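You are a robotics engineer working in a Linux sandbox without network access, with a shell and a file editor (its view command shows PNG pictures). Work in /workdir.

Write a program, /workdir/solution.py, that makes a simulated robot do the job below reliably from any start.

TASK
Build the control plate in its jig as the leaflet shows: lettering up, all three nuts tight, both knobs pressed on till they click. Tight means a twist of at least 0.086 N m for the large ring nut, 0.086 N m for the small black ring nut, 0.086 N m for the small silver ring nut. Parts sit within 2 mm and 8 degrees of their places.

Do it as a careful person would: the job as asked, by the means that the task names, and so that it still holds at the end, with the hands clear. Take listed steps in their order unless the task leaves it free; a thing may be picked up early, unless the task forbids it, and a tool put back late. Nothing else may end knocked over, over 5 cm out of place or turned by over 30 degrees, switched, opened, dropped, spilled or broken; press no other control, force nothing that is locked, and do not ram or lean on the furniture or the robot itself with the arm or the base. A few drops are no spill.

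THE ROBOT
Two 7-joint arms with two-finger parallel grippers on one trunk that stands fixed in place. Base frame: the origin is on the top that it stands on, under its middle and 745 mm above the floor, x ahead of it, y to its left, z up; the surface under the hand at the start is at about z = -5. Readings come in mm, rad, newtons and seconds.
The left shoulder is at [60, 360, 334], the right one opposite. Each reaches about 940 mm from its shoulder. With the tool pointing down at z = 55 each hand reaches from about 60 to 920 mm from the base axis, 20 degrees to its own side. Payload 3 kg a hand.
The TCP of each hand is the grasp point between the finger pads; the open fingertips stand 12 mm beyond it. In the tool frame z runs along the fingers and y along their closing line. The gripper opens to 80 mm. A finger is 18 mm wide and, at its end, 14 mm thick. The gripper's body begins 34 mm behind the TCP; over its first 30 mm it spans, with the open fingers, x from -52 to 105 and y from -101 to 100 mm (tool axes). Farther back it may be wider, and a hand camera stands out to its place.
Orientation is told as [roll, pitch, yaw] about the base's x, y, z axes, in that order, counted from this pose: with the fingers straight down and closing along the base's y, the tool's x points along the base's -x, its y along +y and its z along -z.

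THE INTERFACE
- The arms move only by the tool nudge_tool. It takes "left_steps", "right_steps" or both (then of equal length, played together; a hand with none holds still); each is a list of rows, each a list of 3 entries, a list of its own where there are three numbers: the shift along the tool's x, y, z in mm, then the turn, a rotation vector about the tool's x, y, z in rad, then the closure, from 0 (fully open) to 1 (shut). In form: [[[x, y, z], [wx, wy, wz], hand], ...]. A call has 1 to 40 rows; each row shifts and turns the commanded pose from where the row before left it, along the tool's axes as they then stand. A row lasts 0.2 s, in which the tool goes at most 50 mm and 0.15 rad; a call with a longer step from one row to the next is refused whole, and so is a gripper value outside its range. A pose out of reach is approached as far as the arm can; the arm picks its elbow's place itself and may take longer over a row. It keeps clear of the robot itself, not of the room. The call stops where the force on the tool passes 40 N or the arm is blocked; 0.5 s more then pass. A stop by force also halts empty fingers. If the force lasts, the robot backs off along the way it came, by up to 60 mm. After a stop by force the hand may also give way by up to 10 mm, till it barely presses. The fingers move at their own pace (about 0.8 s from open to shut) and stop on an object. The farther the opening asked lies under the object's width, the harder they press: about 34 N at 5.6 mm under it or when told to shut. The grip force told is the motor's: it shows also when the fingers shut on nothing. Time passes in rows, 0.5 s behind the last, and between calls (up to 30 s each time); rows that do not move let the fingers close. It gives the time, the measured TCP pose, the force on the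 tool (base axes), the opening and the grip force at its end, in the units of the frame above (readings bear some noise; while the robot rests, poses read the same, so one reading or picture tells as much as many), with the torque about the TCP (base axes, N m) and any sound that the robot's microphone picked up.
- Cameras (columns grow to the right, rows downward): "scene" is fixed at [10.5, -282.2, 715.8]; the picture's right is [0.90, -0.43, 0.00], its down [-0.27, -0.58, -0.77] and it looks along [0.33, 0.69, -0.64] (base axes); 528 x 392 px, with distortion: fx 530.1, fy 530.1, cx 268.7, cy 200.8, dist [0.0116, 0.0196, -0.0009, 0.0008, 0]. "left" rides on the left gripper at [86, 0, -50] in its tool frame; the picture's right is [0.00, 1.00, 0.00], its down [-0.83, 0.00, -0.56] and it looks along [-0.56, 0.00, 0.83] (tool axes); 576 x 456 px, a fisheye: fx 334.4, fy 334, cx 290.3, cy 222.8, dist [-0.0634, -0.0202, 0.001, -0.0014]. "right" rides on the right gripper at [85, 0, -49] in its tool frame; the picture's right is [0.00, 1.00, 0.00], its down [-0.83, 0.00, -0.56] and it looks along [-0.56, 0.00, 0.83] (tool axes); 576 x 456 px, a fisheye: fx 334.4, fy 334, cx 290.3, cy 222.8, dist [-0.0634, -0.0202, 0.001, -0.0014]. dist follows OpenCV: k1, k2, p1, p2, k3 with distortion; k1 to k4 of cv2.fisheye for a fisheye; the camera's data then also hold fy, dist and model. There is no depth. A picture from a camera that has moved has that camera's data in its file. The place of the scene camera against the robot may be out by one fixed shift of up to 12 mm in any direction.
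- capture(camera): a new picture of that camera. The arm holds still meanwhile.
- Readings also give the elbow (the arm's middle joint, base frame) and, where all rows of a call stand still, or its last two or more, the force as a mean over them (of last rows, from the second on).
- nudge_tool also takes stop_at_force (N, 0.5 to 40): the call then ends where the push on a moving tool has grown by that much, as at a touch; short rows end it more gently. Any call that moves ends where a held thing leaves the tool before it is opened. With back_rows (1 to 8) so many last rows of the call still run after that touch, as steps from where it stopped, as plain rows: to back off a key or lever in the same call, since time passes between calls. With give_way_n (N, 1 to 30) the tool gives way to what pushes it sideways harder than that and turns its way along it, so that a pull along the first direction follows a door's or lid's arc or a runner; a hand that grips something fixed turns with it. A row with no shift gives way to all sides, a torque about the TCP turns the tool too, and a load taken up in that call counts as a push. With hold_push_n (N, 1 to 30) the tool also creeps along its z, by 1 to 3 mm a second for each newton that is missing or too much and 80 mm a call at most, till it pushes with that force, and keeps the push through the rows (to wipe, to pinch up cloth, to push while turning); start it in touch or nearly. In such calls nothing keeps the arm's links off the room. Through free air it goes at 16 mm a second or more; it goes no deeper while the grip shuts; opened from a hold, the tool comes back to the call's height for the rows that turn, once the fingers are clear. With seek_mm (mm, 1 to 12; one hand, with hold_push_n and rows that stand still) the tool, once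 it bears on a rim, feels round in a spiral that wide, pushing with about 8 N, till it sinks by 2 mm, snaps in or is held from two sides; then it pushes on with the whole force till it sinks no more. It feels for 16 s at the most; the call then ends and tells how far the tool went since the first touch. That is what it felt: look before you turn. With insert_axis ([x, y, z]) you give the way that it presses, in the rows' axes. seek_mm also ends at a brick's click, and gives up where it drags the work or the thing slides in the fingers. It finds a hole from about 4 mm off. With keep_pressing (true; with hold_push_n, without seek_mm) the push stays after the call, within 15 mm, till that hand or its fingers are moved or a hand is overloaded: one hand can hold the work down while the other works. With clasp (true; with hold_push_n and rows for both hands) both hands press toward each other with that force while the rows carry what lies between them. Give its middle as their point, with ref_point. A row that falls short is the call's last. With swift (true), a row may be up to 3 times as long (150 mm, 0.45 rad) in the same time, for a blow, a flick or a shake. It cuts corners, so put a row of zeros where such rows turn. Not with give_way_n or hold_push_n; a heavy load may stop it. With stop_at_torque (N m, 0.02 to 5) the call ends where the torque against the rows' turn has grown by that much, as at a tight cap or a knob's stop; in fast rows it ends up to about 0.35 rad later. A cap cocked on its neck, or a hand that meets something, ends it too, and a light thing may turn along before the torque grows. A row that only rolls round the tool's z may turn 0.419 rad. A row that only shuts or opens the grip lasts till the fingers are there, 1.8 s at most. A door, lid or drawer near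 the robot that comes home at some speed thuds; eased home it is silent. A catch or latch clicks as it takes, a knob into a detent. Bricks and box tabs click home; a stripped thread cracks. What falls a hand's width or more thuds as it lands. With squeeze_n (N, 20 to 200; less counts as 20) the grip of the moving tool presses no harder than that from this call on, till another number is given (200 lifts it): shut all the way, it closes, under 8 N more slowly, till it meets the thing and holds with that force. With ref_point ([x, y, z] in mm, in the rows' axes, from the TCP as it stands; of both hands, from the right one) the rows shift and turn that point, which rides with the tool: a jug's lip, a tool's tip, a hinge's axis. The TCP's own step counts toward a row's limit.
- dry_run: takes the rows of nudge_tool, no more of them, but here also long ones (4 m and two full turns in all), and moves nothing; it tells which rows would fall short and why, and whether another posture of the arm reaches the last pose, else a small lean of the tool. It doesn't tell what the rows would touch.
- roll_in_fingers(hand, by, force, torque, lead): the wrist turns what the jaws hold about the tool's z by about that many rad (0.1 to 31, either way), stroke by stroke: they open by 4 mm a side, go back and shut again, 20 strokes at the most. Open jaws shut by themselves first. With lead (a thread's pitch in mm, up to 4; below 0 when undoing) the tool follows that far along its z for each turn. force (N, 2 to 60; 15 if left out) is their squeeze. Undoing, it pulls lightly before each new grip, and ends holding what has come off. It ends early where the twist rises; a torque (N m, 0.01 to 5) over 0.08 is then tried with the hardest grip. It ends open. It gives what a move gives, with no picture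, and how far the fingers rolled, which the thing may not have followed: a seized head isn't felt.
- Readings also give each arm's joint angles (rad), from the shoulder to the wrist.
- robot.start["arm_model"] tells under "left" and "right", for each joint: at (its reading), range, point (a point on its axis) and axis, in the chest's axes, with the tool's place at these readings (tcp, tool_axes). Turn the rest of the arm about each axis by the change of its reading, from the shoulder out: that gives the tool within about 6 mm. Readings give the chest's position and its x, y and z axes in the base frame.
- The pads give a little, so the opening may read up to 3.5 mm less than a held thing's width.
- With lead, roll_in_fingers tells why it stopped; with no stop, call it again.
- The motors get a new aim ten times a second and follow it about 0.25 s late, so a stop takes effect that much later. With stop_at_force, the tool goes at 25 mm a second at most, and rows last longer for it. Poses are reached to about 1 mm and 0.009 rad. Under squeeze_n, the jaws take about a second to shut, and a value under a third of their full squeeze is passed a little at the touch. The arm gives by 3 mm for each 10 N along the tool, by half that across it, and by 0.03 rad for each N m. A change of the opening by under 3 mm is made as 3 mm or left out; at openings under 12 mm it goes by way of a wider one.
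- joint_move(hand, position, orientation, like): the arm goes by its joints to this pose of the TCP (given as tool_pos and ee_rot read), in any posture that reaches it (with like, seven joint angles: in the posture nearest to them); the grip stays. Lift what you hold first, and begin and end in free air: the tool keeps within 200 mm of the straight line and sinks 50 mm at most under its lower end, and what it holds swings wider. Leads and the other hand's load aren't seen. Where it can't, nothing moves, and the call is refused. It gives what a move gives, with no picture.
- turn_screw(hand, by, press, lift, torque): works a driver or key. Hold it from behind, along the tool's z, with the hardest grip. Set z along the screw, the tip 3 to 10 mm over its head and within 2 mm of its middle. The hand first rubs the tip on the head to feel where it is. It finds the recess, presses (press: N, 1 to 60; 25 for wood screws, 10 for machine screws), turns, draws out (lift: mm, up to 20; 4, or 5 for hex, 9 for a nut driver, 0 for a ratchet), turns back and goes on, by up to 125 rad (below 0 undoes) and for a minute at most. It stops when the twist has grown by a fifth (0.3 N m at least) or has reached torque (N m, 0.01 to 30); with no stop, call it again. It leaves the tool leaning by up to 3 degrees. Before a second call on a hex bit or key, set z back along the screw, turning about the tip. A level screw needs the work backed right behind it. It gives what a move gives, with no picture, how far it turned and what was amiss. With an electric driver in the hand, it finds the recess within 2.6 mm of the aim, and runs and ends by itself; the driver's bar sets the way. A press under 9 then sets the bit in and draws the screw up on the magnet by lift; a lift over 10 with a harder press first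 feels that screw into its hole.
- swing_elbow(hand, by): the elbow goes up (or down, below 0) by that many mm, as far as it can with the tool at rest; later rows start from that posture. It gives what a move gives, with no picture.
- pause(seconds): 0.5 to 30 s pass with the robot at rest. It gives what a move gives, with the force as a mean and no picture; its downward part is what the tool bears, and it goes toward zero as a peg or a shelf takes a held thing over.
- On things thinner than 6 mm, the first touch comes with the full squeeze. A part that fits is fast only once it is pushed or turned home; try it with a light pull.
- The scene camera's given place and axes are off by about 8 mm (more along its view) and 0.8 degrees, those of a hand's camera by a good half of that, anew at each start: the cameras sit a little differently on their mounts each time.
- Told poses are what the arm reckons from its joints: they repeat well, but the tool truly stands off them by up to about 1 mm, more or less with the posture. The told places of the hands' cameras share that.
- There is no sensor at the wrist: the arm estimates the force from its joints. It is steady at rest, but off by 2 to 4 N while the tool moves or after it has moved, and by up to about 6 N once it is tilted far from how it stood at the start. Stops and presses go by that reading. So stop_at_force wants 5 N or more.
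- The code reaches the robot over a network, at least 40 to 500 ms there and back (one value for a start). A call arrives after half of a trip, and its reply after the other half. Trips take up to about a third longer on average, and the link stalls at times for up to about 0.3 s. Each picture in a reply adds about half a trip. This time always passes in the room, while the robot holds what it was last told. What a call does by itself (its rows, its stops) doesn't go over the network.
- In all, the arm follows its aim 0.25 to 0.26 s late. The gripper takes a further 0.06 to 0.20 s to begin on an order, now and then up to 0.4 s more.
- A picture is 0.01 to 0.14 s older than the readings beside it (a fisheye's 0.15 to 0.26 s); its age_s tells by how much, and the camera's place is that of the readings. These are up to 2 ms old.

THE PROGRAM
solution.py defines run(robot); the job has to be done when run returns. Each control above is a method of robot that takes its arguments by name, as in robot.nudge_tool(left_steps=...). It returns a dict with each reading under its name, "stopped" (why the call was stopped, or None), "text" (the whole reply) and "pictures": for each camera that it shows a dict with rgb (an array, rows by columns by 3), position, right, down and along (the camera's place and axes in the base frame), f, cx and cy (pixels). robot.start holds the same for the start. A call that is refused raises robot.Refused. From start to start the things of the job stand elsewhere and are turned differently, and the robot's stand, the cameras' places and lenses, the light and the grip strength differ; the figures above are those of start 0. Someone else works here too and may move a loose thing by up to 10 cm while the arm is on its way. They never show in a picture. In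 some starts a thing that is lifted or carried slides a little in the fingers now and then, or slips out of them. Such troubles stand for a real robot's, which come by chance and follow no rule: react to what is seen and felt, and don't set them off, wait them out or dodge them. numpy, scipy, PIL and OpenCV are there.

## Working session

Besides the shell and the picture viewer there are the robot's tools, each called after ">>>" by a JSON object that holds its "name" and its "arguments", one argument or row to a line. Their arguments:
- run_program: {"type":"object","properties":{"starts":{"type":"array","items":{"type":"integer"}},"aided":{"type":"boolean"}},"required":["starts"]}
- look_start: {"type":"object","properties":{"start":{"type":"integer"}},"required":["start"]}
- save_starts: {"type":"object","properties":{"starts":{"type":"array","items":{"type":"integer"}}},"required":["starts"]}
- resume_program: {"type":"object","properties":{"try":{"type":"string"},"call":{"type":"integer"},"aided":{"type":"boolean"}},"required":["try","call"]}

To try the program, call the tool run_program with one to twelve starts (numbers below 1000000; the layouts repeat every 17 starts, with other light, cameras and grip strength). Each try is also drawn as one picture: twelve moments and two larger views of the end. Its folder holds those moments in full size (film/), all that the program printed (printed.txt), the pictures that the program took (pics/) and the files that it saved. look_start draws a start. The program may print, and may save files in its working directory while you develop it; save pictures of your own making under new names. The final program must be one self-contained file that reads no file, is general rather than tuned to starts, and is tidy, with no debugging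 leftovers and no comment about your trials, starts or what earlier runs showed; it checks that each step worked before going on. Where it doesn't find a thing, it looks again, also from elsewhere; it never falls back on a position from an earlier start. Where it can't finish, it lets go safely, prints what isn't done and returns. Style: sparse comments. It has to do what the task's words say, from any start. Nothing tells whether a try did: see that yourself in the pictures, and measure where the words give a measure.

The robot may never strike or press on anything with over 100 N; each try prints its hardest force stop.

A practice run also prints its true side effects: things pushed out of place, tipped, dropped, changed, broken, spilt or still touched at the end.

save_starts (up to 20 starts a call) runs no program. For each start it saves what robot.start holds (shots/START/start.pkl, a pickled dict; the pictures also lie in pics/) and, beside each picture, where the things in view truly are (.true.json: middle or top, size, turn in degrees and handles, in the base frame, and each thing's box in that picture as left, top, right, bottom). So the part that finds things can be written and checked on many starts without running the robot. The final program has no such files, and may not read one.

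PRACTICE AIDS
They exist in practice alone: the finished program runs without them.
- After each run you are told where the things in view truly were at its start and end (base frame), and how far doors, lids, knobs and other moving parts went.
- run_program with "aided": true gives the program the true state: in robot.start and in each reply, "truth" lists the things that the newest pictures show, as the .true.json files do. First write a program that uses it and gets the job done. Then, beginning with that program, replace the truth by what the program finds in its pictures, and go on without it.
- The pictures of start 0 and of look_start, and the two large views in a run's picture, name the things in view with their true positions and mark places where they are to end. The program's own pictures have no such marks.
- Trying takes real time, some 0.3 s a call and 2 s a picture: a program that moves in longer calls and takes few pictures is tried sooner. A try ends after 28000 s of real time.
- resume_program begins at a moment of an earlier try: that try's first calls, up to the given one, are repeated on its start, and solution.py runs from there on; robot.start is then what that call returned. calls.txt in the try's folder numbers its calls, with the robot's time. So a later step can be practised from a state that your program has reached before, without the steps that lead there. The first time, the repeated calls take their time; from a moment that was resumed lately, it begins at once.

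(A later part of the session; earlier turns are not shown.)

View /workdir/tmp/a.png

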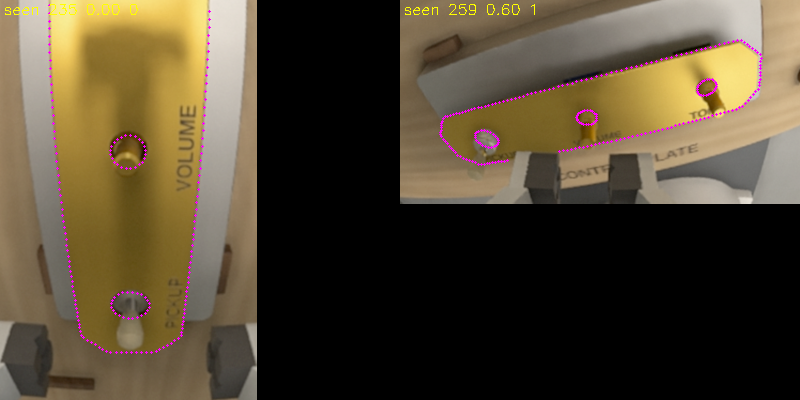

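```bash
cd /workdir && cp -r src tmp/src_044 && sh d.sh && wc -l src/*.py solution.py && cat d.sh && cat dev/spy.py && cat src/p7.py
```

```text
   337 src/p1.py
   219 src/p2.py
   177 src/p3.py
   205 src/p4.py
   227 src/p5.py
   194 src/p6.py
   480 src/p7.py
  1928 solution.py
  3767 total
cd /workdir; cat src/p?.py dev/spy.py $1 > solution.py; python3 -m py_compile solution.py

import pickle, time
np.set_printoptions(precision=3,suppress=True,linewidth=200)
class Spy:
    def __init__(s,robot):
        s.r=robot; s.start=robot.start; s.Refused=robot.Refused; s.n=0; s.f=open('log.txt','w'); s.last=robot.start; s.meta={0:s.slim(robot.start)}; s.T={}
        s.tr(robot.start); s.t0=time.time()
    def slim(s,r): return {k:v for k,v in r.items() if k.startswith('left_') or k in('truth','time_s')}
    def tr(s,r):
        for t in r.get('truth') or []: s.T[t['name']]=t
    def log(s,*a): builtins.print(*a,file=s.f,flush=True)
    def __getattr__(s,name):
        def call(**k):
            d={a:(np.round(b,3).tolist() if a not in('hand','camera') and not isinstance(b,bool) else b) for a,b in k.items() if not a.endswith('steps') and a!='hand'}
            for a in k:
                if a.endswith('steps'): d[a[0]]=(len(k[a]),np.sum([r[0] for r in k[a]],0).round(1).tolist(),np.sum([r[1] for r in k[a]],0).round(3).tolist(),round(k[a][-1][2],2))
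            try: r=getattr(s.r,name)(**k)
            except s.r.Refused as e:
                s.log('   REFUSED',name,d,e,'from',s.last['left_joint angles']); raise
            s.n+=1; s.tr(r)
            if name=='dry_run':
                if 'short' in r['text']: s.log(s.n,'dry',d,r['text'])
            elif name=='capture':
                s.meta[s.n]=dict(s.slim(s.last),truth=r.get('truth')); s.log(s.n,'capture',d)
                pickle.dump(dict(s.meta[s.n],pictures=r['pictures']),open('c%03d.pkl'%s.n,'wb'))
            else:
                s.last=r
                extra=[l for l in r['text'].split('\n') if not l.startswith(('left_','right_','chest','time_s','left joints allow','right joints allow'))]
                s.log(s.n,name,d,'->t',r['time_s'],'p',r['left_tool_pos'],r['left_ee_rot'],'F',r['left_ft_force'],'T',r['left_ft_torque'][2],'w',r['left_opening'],r['left_finger_force'],'q',np.round(r['left_joint angles'],2).tolist(),*extra)
            return r
        return call
TN={'toggle switch':'toggle switch','blue pot':'blue volume pot','green pot':'green tone pot','plate':'brass control plate','large nut':'large ring nut','black nut':'small black ring nut','silver nut':'small silver ring nut','black knob':'black dome knob','cream knob':'cream dome knob'}
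def true_jig(T):
    j=T['alloy jig']; return Pose([*j['centre'][:2],j['foot_top_z'][0]],rz(np.radians(j['yaw'])))
def true_foot(T):
    l=T['control plate leaflet']; return Pose([*l['centre'][:2],l['foot_top_z'][0]],rz(np.radians(l['yaw'])))@Pose([0,-97,0])
def true_pose(T,part):
    t=T[TN[part.name]]; P=Pose([*t['centre'][:2],t['foot_top_z'][0]],rz(np.radians(t['yaw'])))
    return P@Pose([0,3.2,0]) if part.kind=='pot' else P

import builtins
def pd(A,B): d=A.inv@B; return np.r_[d.p,np.degrees(rotvec(d.R))].round(1).tolist()
def desc(P):
    R=P.R; lean=np.degrees(np.arctan2(R[2,0],-R[2,2])); yaw=np.degrees(np.arctan2(-R[0,1],R[1,1])); return '(%.0f %.0f %.0f y%.0f l%.0f)'%(*P.p,yaw,lean)
SPY=[None]; JOB=[None]; EV=[]
def L(*a): SPY[0].log('   ##',*a)
def print(*a): builtins.print('[%d]'%SPY[0].n,*a); L('PRINT',*a)
def pk(P): return None if P is None else (P.p,P.R)
def hook(cls,name,after):
    f=getattr(cls,name); static=isinstance(cls.__dict__.get(name),staticmethod)
    def g(*a,**k):
        r=f(*a,**k)
        try: after(r,*a)
        except Exception as e: L('HOOK FAILED',name,repr(e))
        return r
    setattr(cls,name,staticmethod(g) if static else g)
def tr(part):
    t=SPY[0].T.get(TN[part.name]); return '' if t is None else 'TRUE %s y%s t%s %s'%(t['centre'],t['yaw'],t['tilt'],t['foot_top_z'])
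def state(job):
    if job.jig is not None: pickle.dump(dict(cal=[pk(m) for m in (job.eye.told_mount,job.eye.mount,job.jig,job.foot)],parts=[pk(p.pose) for p in job.parts],proud=[p.proud for p in job.parts],gain=job.eye.gain),open('s%03d.pkl'%SPY[0].n,'wb'))
def _look(v,eye): v.n=SPY[0].n
hook(Eye,'look',_look)
def _cal(r,eye,views,jigs):
    L('cal',np.round(r,2),(eye.mount.p-eye.told_mount.p).round(1),rotvec(eye.mount.R@eye.told_mount.R.T)); pickle.dump([pk(m) for m in (eye.told_mount,eye.mount,fit(views[1],JIG,jigs[1],LEVEL)[0])],open('cal.pkl','wb'))
hook(Eye,'calibrate',_cal)
def _plan(t,job,part,*a):
    state(job); L('PLAN',part.name,*([None] if t is None else ['cost %.1f w %.1f dare %d'%(t.cost,t.grip.width,job.room.daring),t.grip.tool.p.round(),desc(part.pose@t.grip.tool),desc(job.jig@t.goal@t.grip.tool),t.final,t.goal.p.round(),'tilt %.0f'%np.degrees(t.goal.tilt)]))
hook(Job,'next_transfer',_plan)
hook(Bench,'resolve',lambda r,job,views,part,near: L('resolve',[v.n for v in views],'%.2f'%r[1],r[0].p.round(1),'tilt %.0f'%np.degrees(r[0].tilt)))
_fit=fit; FITS=[]
def fit(view,shape,pose,spread,*a,**k):
    P,s=_fit(view,shape,pose,spread,*a,**k); FITS.append(round(s,2)); return P,s
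def _bel(r,job,view,part,pose,score,*a):
    L('seen' if r else 'NOTSEEN',part.name,'c%d'%view.n,round(score,2),pose.p.round(1),'yaw %.1f tilt %.1f'%(np.degrees(pose.yaw),np.degrees(pose.tilt)),tr(part)); EV.append(('seen',view.n,part.name,pk(pose),score,r))
hook(Job,'accept',_bel)
hook(Bench,'over_seat',lambda r,job,view,part: L('over_seat',part.name,'score %.2f proud %.1f'%r[1:]))
def _ih(r,job,view,part,tool): L('in hand',part.name,pd(tool,r),FITS[-4:],tr(part)); EV.append(('hand',view.n,part.name,pk(tool),pk(r)))
hook(Job,'in_hand',_ih)
LJ=[None]
hook(Bench,'refit_jig',lambda r,job,*a: (L('jig',pd(job.jig,r),FITS[-1]),LJ.__setitem__(0,r)))
hook(Job,'put',lambda r,job,part,t,tool: L('put',part.name,pd(LJ[0]@t.goal if t.final else job.jig@t.goal,job.arm.pose@r.inv)))
hook(Job,'build',lambda r,job,part: r and (L('BUILT',part.name,tr(part)),state(job)))
hook(Job,'__init__',lambda r,job,robot: JOB.__setitem__(0,job))
_run=run
def run(robot):
    SPY[0]=Spy(robot)
    try: _run(SPY[0])
    finally: pickle.dump(EV,open('ev.pkl','wb'))
    JOB[0].eye.look(); print('real %.0f s'%(time.time()-SPY[0].t0))


# ---------------------------------------------------------------- the job

OVERVIEWS = [Pose([400, 330, 340], downward(0, 0.6)), Pose([330, 170, 340], downward(0, 0.4)),
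             Pose([330, 380, 340], downward(-0.8, 0.2))]
TWISTS, STROKES, THREAD, LEANS = (0.12, 0.105, 0.095), (1.3, 1.0, 0.7, 0.4), 0.75, (0, -0.1, 0.1)


def aimed(target, yaw, lean, distance):
    """The tool pose at which the camera sees a point from that far, clear of the fingers."""
    R = downward(yaw, lean)
    return Pose(target - R @ (distance * np.array([-0.43, 0, 0.903]) + [86, 0, -50]), R)


class Job(Bench):
    def __init__(self, robot):
        super().__init__()
        self.robot, self.arm = robot, Arm(robot, self.room)
        self.eye = Eye(robot, self.arm)
        self.doubtful = self.arm.pose

    def look_at(self, target, distance, lean, opening=60, unlike=None):
        """A picture of a point from a handy side; with unlike, from another side than that view."""
        options = []
        for yaw, other, extra in product(ANY_WAY[::2], (-0.15, 0.1, 0.35, 0.6, 0.85), (0, 35, 90)):
            pose = aimed(target, yaw, other, distance + extra)
            roomy = pose.p[2] > self.jig.p[2] + 62 and norm((pose.p - SHOULDER)[:2]) > 125 + opening / 2
            if roomy and self.room.clear(hand_points(opening), [pose], 13):
                alike = 0 if unlike is None else 8 * max(0, pose.R[:, 1] @ unlike.tool.R[:, 1])
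                options.append((self.room.effort(pose) + 6 * abs(other - lean) + extra / 10 + alike, pose))
        for cost, pose in sorted(options, key=first)[:6]:
            with suppress(OutOfReach):
                self.arm.visit(pose, opening=opening)
                return self.eye.look()
        raise OutOfReach("there is no view of %s" % target.round())

    def park_right_arm(self):
        start = told_pose(self.robot.start, "right")
        high, aside = Pose([*start.p[:2], 420], start.R), Pose([480, -380, 420], start.R)
        self.robot.nudge_tool(right_steps=rows_between(start, high, 0, 40) + rows_between(high, aside, 0, 40))

    def survey(self):
        """Finds the jig, the leaflet and the parts that have no place of their own."""
        self.park_right_arm()
        leftmost = (ball_centres(self.arm.q[None])[0, :, 1] + RADII).max()
        self.room.add("side wall", Pose(), [-900, max(525, leftmost + 18), -100], [900, 2000, 1500])
        self.room.add("back wall", Pose(), [580, -900, -100], [2000, 900, 1500])
        wide = next((view for view in self.wide_views(None) if self.find_jig(view)), None)
        if wide is None:
            raise Lost("the jig is not in sight")
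        self.eye.balance(wide, self.jig)
        self.set_leaflet(self.spot_leaflet(wide))
        for part in self.parts:
            self.set_part(part, part.home and self.jig @ part.home)
        for part in self.parts:
            if part.pose is None:
                self.search(part, wide)

    def find_jig(self, wide):
        """Measures the jig from close by, and with it how the camera sits on the hand."""
        jig, score = self.spot_jig(wide)
        if score < 0.6:
            return False
        self.set_jig(jig.raised(10))
        self.set_leaflet(jig @ Pose([0, 110, -BOARD_DROP]))
        views = [self.look_at(jig([0, 0, JIG_TOP]), 175, 0.6, 40)]
        views.append(self.look_at(jig([0, 0, JIG_TOP]), 160, 0.35, 14, views[0]))
        self.eye.find_pads(views + [wide])
        jig = self.spot_jig(wide)[0]
        jigs = [fit(view, JIG, jig, LEVEL, (), (12, 8, 5, 3))[0] for view in views]
        scores = self.eye.calibrate(views + [wide], jigs)
        self.set_jig(fit(views[1], JIG, jigs[1], LEVEL)[0])
        return min(scores) > 0.5

    def wide_views(self, near):
        if near is not None:
            with suppress(OutOfReach):
                view = self.look_at(near, 230, 0.35, 80)
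                yield view
                yield self.look_at(near, 230, 0.1, 80, view)
        for pose in OVERVIEWS:
            with suppress(OutOfReach):
                self.arm.visit(pose, opening=80)
                yield self.eye.look()

    def search(self, part, *views):
        """Looks for a part from afar, then from close by wherever it may be."""
        near, radius = (self.jig.p, 600) if part.last_seen is None else (part.last_seen, 120)
        tried = []
        for view in chain(views, self.wide_views(part.last_seen)):
            guesses = []
            for strength, place in self.leads(view, part, near, radius, 3 if part.kind in ("pot", "plate") else 12):
                pose, score = self.recognise(view, part, place)
                if not self.is_post(part, pose):
                    guesses.append((score + 0.4 * strength, pose(part.shape.middle)))
            if part.home:
                guesses.append((self.refine(view, part, self.jig @ part.home)[1] + 0.2, self.jig(part.home(part.shape.middle))))
            fresh = (middle for _, middle in sorted(guesses, key=first, reverse=True)
                     if all(norm(middle - point) > 10 for point in tried))
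            for middle in islice(fresh, 2):
                tried.append(middle)
                with suppress(OutOfReach):
                    if self.inspect(part, middle):
                        return
            radius *= 1.5
        raise Lost("the %s is nowhere to be seen" % part.name)

    def inspect(self, part, near):
        """Looks closely for a part near a point, from a second side too unless the first look settles it."""
        view = self.look_at(near, 120 + part.shape.radius, -0.15)
        pose, score = self.identify(view, part, near)
        if norm((self.jig(part.seat.p) - near)[:2]) < 35 and self.seated(view, part, score - 0.1):
            return True
        if part.kind == "pot" and self.accept(view, part, pose, score, 0.64):
            return True
        other = self.look_at(near, 120 + part.shape.radius, -0.15, unlike=view)
        fits = [fit(view, part.shape, start, part.freedom(RESTING), self.others(part), also=[other])
                for start in (pose, self.identify(other, part, near)[0])]
        pose, score = self.resolve([view, other], part, near)
        pose, score = max(fits + [(pose, score - 0.05)], key=second)
        if part.period == PI and pose.R[:, 0] @ self.jig.R[:, 0] < 0:
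            pose = pose @ Pose(R=rz(PI))
        return self.accept(view, part, pose, score, 0.5)

    def accept(self, view, part, pose, score, enough=None):
        """Notes a fit as the part's pose if the picture bears it out, else notes the part as lost."""
        good = (score > (enough or (0.47 if part.kind == "nut" else 0.4)) and not self.is_post(part, pose)
                and shows_colour(view, part.shape, pose, part.colour))
        self.set_part(part, pose if good else None)
        return good

    def seated(self, view, part, rival=0.0):
        pose, score, proud = self.over_seat(view, part)
        good = self.accept(view, part, pose, score * (score > rival and proud < part.slack))
        part.proud = proud if good else None
        if good:
            self.room.place(part, self.jig @ part.seat)
        return good

    def arrival(self, part, transfer, tool):
        """The hand's poses at the end of a transfer."""
        last = self.jig @ transfer.goal @ tool
        return [last.raised(transfer.height)] + (Planner(self.room, self.jig, part).turns(last) if transfer.final else [last])

    def pick(self, part, transfer):
        """Takes a part; returns the hand's pose in its frame."""
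        arm, planned, grip = self.arm, part.pose, transfer.grip
        self.set_part(part, None)
        arrival = self.arrival(part, transfer, grip.tool)
        loaded = np.vstack([hand_points(grip.width), grip.tool.inv(part.shape.hull)])
        way = arm.low_way(planned.raised(LIFT) @ grip.tool, arrival, loaded)
        self.set_part(part, planned)
        poses = [planned @ grip.clear, planned @ grip.tool]
        try:
            arm.visit(*poses, *(way and way + arrival), opening=grip.width + GAP)
        except OutOfReach:
            arm.visit(*poses, opening=grip.width + GAP)
        view = self.eye.look()
        pose, score = self.refine(view, part, planned)
        if (not self.accept(view, part, pose, score) or norm(pose.R - planned.R) > 0.4 or norm(pose.p - planned.p) > 7
                or (pose.apart(planned) > 3 and not self.planner(part).has_room(pose, grip, LIFT))):
            raise Trouble("the %s is not where it was" % part.name)
        arm.line(pose @ grip.clear)
        grasp = pose @ grip.tool
        self.set_part(part, None)
        tips = grasp(grid([-9, 9], [-10, 10], [12]))
        if (tips - self.on_ground(tips))[:, 2].min() < 1.6:
            touched = arm.feel(grasp @ Pose([0, 0, 3.5]))
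            if touched and arm.pose.p[2] < grasp.p[2] + 2:
< truncated lines 271-292 >
...line(self.arm.aim @ Pose([0, 0, -back]))

    def in_hand(self, view, part, tool):
        """Measures the hand's pose in the frame of the part that it holds."""
        held, pad = view.tool @ tool.inv, view.tool @ Pose([0, 0, 6])
        twirls = np.r_[-0.4:0.41:0.2] if part.kind in ("pot", "switch") else [0]
        fits = [fit(view, part.shape, held, part.freedom([.5, .5, .3, .002, .002, .01]))]
        starts = [pad @ Pose(R=ry(swing)) @ pad.inv @ held @ Pose(R=rz(twirl))
                  for swing in np.r_[-0.6:0.61:0.1] for twirl in twirls]
        shifts = grid(np.r_[-7:7.1:0.7], [0], np.r_[-4:8.1:0.7]) @ view.tool.R.T
        for _, start in scan(view, part.shape, starts, shifts, 2)[:4]:
            axes = np.c_[np.cross(view.tool.R[:, 1], start.R[:, 2]), view.tool.R[:, 1], start.R[:, 2]]
            pose, score = fit(view, part.shape, start, [2, .5, 2, .003, .1, .003 + max(twirls) / 8], axes=axes)
            fits.append((pose, score - 0.06 - 0.01 * norm(pose.p - held.p)))
        pose, score = max(fits, key=second)
        if score < 0.4:
            raise Trouble("the %s does not sit in the fingers as it should" % part.name)
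        return pose.inv @ view.tool

    def sight_jig(self, view, part, tool):
        """Measures the jig past the held part, from a little aside where that hides it."""
        arm, above = self.arm, self.arm.aim.raised(8)
        for aside in (above.moved(shift * self.jig.R[:, 1]) for shift in (40, -40)):
            hidden = not self.jig_score(view, self.jig, (part.shape, view.tool @ tool.inv))
            if hidden and self.room.clear(arm.points, [above, aside], 5):
                arm.line(above)
                with suppress(OutOfReach):
                    arm.line(aside)
                    view = self.eye.look()
                arm.line(above)
        return self.refit_jig(view, (part.shape, view.tool @ tool.inv))

    def put(self, part, transfer, tool):
        """Sets the held part down, looking anew before each try."""
        arm, goal, height = self.arm, transfer.goal, transfer.height
        arm.bring(*self.arrival(part, transfer, tool))
        slack = part.slack if transfer.final else 4.0
        for attempt in range(4):
            view = self.eye.look()
            if abs(arm.opening - transfer.grip.width + 0.5) > 3:
                raise Trouble("the %s has slipped" % part.name)
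            tool = self.in_hand(view, part, tool)
            target = (self.sight_jig(view, part, tool) if transfer.final else self.jig) @ goal @ tool
            arm.line(target.raised(height - 2), 0.3)
            # Each short leg takes out some of the arm's sideways error.
            any(arm.feel(target.raised(rise), 6) for rise in (19, 15.5, 13, 11, -8) if rise < height - 2.5)
            if attempt and arm.pose.p[2] - target.p[2] > slack:
                arm.nudge(arm.still(3), hold_push_n=8, seek_mm=2, insert_axis=(-arm.pose.R[2]).tolist())
            if arm.pose.p[2] - target.p[2] < slack:
                return tool
            arm.line(target.raised(height))
        raise Trouble("the %s does not go into its place" % part.name)

    def next_transfer(self, part, to_seat):
        """Plans with wide margins first."""
        for self.room.daring, stages in ((-5, 2), (0, 3), (7, 4))[part.kind != "pot":]:
            transfer = self.planner(part).plan(part.pose, stages, to_seat=to_seat)
            if transfer:
                self.room.daring = max(self.room.daring, 0)
                return transfer
        barred, part.barred = part.barred, []
        raise (Trouble if barred or self.drag(part) else Lost)("the hand cannot get at the %s" % part.name)

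    def drag(self, part):
        """Draws a part toward open ground under the shut fingertips; tells whether there was a way to."""
        arm, way = self.arm, self.planner(part).way_to_drag(part.pose)
        if way:
            arm.visit(way[0].raised(12), *way, opening=0)
            self.set_part(part, None)
            part.last_seen += way[1].p - way[0].p
            arm.feel(way[0].raised(-8))
            arm.nudge(rows_between(arm.aim, arm.aim.raised(-1.3), arm.closure, 1))
            arm.nudge(rows_between(*way, arm.closure, 2), stop_at_force=12)
            arm.nudge(rows_between(arm.aim, arm.aim.raised(12), arm.closure, 4))
        return bool(way)

    def carry(self, part, to_seat=True):
        """One transfer of a part."""
        arm, transfer = self.arm, self.next_transfer(part, to_seat)
        arm.leave()
        self.doubtful = part.pose @ transfer.grip.tool
        tool = self.pick(part, transfer)
        self.doubtful, arm.sounds = self.jig @ transfer.goal @ transfer.grip.tool, ""
        tool = self.put(part, transfer, tool)
        pose, arm.load = arm.pose @ tool.inv, NOTHING
        part.last_seen = pose(part.shape.middle)
        if transfer.final and part.kind == "nut":
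            self.catch_thread(self.stroke(), tool.inv.p)
        self.let_go(transfer.grip.width + GAP, norm(transfer.grip.tool.p - transfer.grip.clear.p))
        view = self.eye.look()
        if part.round:
            pose = Pose(self.on_ground(pose.p))
        if transfer.final:
            stays = self.seated(view, part) or (part is self.plate and any(self.rub_down(part) for _ in range(3)))
        else:
            stays = self.accept(view, part, *self.refine(view, part, pose))
        if not stays:
            raise Trouble("the %s did not stay where it was put" % part.name)

    def stroke(self):
        """How far the hand can turn clockwise from here."""
        return next((angle for angle in STROKES if self.arm.suits(self.arm.aim @ Pose(R=rz(angle)))), 0.0)

    def catch_thread(self, angle, centre=(0, 0)):
        """Turns the held nut under a light push."""
        self.arm.nudge([[[0, 0, 0], [0, 0, angle / 7], 1.0]] * 7, hold_push_n=4, ref_point=[*centre[:2], 0])

    def stand_over(self, part, place, stances, opening):
        """Takes the handiest stance over a place. A stance is a pose over the part and one to work on it."""
        arm, planner = self.arm, Planner(self.room, self.jig, part)

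        def cost(stance):
            above, at = stance
            turning = 2 * planner.stroke(at)[1] if part.kind == "nut" else 0
            return planner.effort(above) + planner.effort(at) + turning + 0.3 * norm(at.R - arm.aim.R) + 25 * (PI - above.tilt)

        above, self.doubtful = min(([pose.moved(place) for pose in stance] for stance in stances), key=cost)
        arm.jaws(opening)
        arm.bring(above, *planner.turns(self.doubtful))
        return above, self.doubtful

    def hover(self, part, stances, opening):
        """Takes a stance over a seated part, measures the part, and returns the stance as it should then be."""
        place = part.pose.p
        stance = self.stand_over(part, place, stances, opening)
        if not self.seated(self.eye.look(), part):
            raise Trouble("the %s is not on its place" % part.name)
        return [pose.moved(part.pose.p - place) for pose in stance]

    def rub_down(self, plate):
        """Rubs the plate to and fro with the fingertips either side of its middle; tells whether it is then seated."""
        arm, seat = self.arm, self.jig @ plate.seat
        self.room.place(plate, seat.raised(14))
        arm.leave()
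        stances = [(Pose([0, 0, 42], downward(yaw, lean)), Pose([0, 0, 11], downward(yaw))) for yaw in ANY_WAY for lean in LEANS]
        above, pose = self.stand_over(plate, seat.p, stances, 17)
        arm.line(pose.raised(18))
        arm.feel(pose, 6)
        phase = np.arange(41) * PI / 4
        rosette = 1.8 * np.sin(phase)[:, None] * rz(phase / 6)[:, :, 0]
        sway = np.outer(np.sin(0.6 * phase), [0, 0, 0.025])
        arm.nudge([[shift, turn, arm.closure] for shift, turn in zip(*np.diff([rosette, sway], axis=1).tolist())], hold_push_n=6)
        arm.nudge(rows_between(arm.aim, pose.raised(18), arm.closure, 4))
        arm.line(above)
        return self.seated(self.eye.look(), plate)

    def roll(self, nut, pose, twist):
        """One stroke on a nut from a pose, with no twist under a push. Returns the angle and whether the nut withstood it."""
        arm = self.arm
        arm.line(pose, 0.4)
        if self.stroke() < STROKES[0]:
            arm.swivel(Planner(self.room, self.jig, nut).turns(pose)[1:])
            arm.line(pose, 0.4)
        angle = self.stroke()
        if not angle:
            raise OutOfReach("the hand cannot turn the %s" % nut.name)
        if twist is None:
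            arm.jaws(0, nut.squeeze)
            self.catch_thread(angle)
            arm.jaws(nut.holds[0].width + GAP)
            return angle, False
        reply = self.robot.roll_in_fingers(hand="left", by=angle, force=15, torque=twist, lead=THREAD)
        arm.closure = float(1 - reply["left_opening"] / 80)
        stopped = arm.note(reply)
        if "blocked" in stopped or norm(arm.pose.p - pose.p) > 4:
            raise OutOfReach("the hand strayed while it turned the %s" % nut.name)
        return angle, "twist" in stopped

    def tighten(self, nut):
        """Rolls a nut down its thread, centring the hand anew now and then, till it withstands the twist twice."""
        arm, idle = self.arm, 0.0
        stances = [(Pose([0, 0, 35], downward(yaw, lean)), Pose([0, 0, 13], downward(yaw))) for yaw in ANY_WAY for lean in LEANS]
        for _ in range(12):
            above, pose = self.hover(nut, stances, nut.holds[0].width + GAP)
            arm.line(above, 0.5)
            if arm.feel(pose) and arm.pose.p[2] > pose.p[2] + 2:
                raise Trouble("the fingers met something beside the %s" % nut.name)
            rolled = stops = 0
            while stops < 2 and (rolled < 14 or stops):
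                sunk = rolled / (2 * PI) * THREAD
                # Once the nut is down and no stop comes, the fingers slip: less twist is asked.
                twist = None if nut.proud > 4 and rolled < 3 else TWISTS[min(int(idle / 14), len(TWISTS) - 1)]
                angle, tight = self.roll(nut, pose.raised(-min(sunk, nut.proud)), twist)
                rolled, stops, idle = rolled + angle, (stops + 1) * tight, idle + angle * (nut.proud - sunk < 0.5)
            arm.line(pose)
            arm.line(above)
            if stops and self.seated(self.eye.look(), nut) and nut.proud < 2:
                return
        raise Lost("the %s does not get tight" % nut.name)

    def press(self, knob):
        """Presses a knob with the shut fingertips, harder and harder, till it clicks."""
        arm = self.arm
        if "snap" not in arm.sounds:
            tips = [Pose([0, 0, knob.shape.high[2]], downward(yaw, lean)) @ Pose([7 * np.sign(lean), 0, -12])
                    for yaw in ANY_WAY for lean in LEANS]
            above, pose = self.hover(knob, [(pose.raised(22), pose) for pose in tips], 0)
            arm.line(pose.raised(10), 0.5)
            arm.feel(pose.raised(-4))
            for push in (20, 30):
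                if "snap" not in arm.sounds:
                    arm.nudge(arm.still(8), hold_push_n=push)
            if "snap" not in arm.sounds:
                arm.nudge([[[0, 0, 0.3], [0, 0, 0], 1.0]] * 40, stop_at_force=33)
            arm.nudge(rows_between(arm.aim, arm.aim.raised(12), arm.closure, 4))
            arm.line(above)
        if "snap" not in arm.sounds:
            raise Trouble("the %s did not click" % knob.name)

    def secure(self, part):
        return not self.gets_barred(part) or self.carry(part, to_seat=False)

    def check_pockets(self):
        """Sees to it that all that goes under the plate is still in place."""
        view = self.look_at(self.jig([0, 0, 30]), 160, 0.35)
        for part in self.parts[:self.parts.index(self.plate)]:
            if not self.seated(view, part):
                self.persist(self.build, part)

    def build(self, part):
        if part.proud is None:
            if part is self.plate and norm((part.pose.p - self.jig.p)[:2]) > 40:
                self.check_pockets()
            self.carry(part)
        if part.proud is not None and part.round:
            (self.tighten if part.kind == "nut" else self.press)(part)
        return part.proud is not None

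    def persist(self, step, part):
        """Repeats a step till it tells that it is done, finding the part anew where a mishap has moved it."""
        for _ in range(14):
            try:
                if part.pose is None:
                    self.search(part)
                if step(part):
                    return
            except (Trouble, self.robot.Refused) as why:
                if len(self.arm.load):
                    with suppress(Trouble):
                        self.set_aside(part)
                if isinstance(why, Lost):
                    raise
                if isinstance(why, OutOfReach):
                    part.barred.append(self.doubtful)
                print("Trying again: %s." % why)
        raise Lost("the %s could not be fitted" % part.name)

    def havens(self, part):
        """Poses from which the load may be lowered: where it was taken, and over open places."""
        arm, poses = self.arm, []
        places = self.jig(grid(np.r_[-200:261:20], np.r_[-60:61:15], [0]))
        costs = norm(places - arm.aim.p, axis=1) / 60 - self.room.distance(places + [0, 0, 70], 70.0)
        for place, R in product(places[np.argsort(costs)[:8]], (arm.aim.R, arm.taken_at.R)):
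            held = arm.load @ R.T
            poses.append(Pose(place - np.r_[(held.min(0) + held.max(0))[:2] / 2, (arm.points @ R[2]).min() - 10], R))
        poses, back = sorted(poses, key=lambda p: self.room.effort(p) + norm(p.R - arm.aim.R))[:6:2], [arm.taken_at.raised(44)]
        return back + poses if part.kind == "plate" or norm((arm.aim.p - back[0].p)[:2]) < 5 else poses + back

    def set_aside(self, part):
        """Frees the hand after a mishap; what it still holds, perhaps lower than before, is set down by touch."""
        arm, load = self.arm, self.arm.load
        arm.load = NOTHING
        arm.jaws(0, part.squeeze)
        arm.load = np.vstack([load, load - 25 * arm.pose.R[2]])
        for pose in self.havens(part):
            with suppress(Trouble):
                if arm.opening > 2:
                    arm.bring(pose)
                    arm.feel(pose.raised(-46))
                break
        part.last_seen = self.on_ground(arm.pose.p)
        self.let_go(arm.opening + GAP, 30)


def run(robot):
    job = Job(robot)
    left = list(job.parts)
    try:
        job.survey()
        for part in job.parts:
            if part.kind == "pot":
                job.persist(job.secure, part)
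        while left:
            job.persist(job.build, left[0])
            left.pop(0)
    except (Trouble, robot.Refused) as why:
        print("Stopped: %s. Not fitted: %s." % (why, ", ".join(part.name for part in left)))
    with suppress(Trouble, robot.Refused):
        job.arm.visit(OVERVIEWS[0])
```

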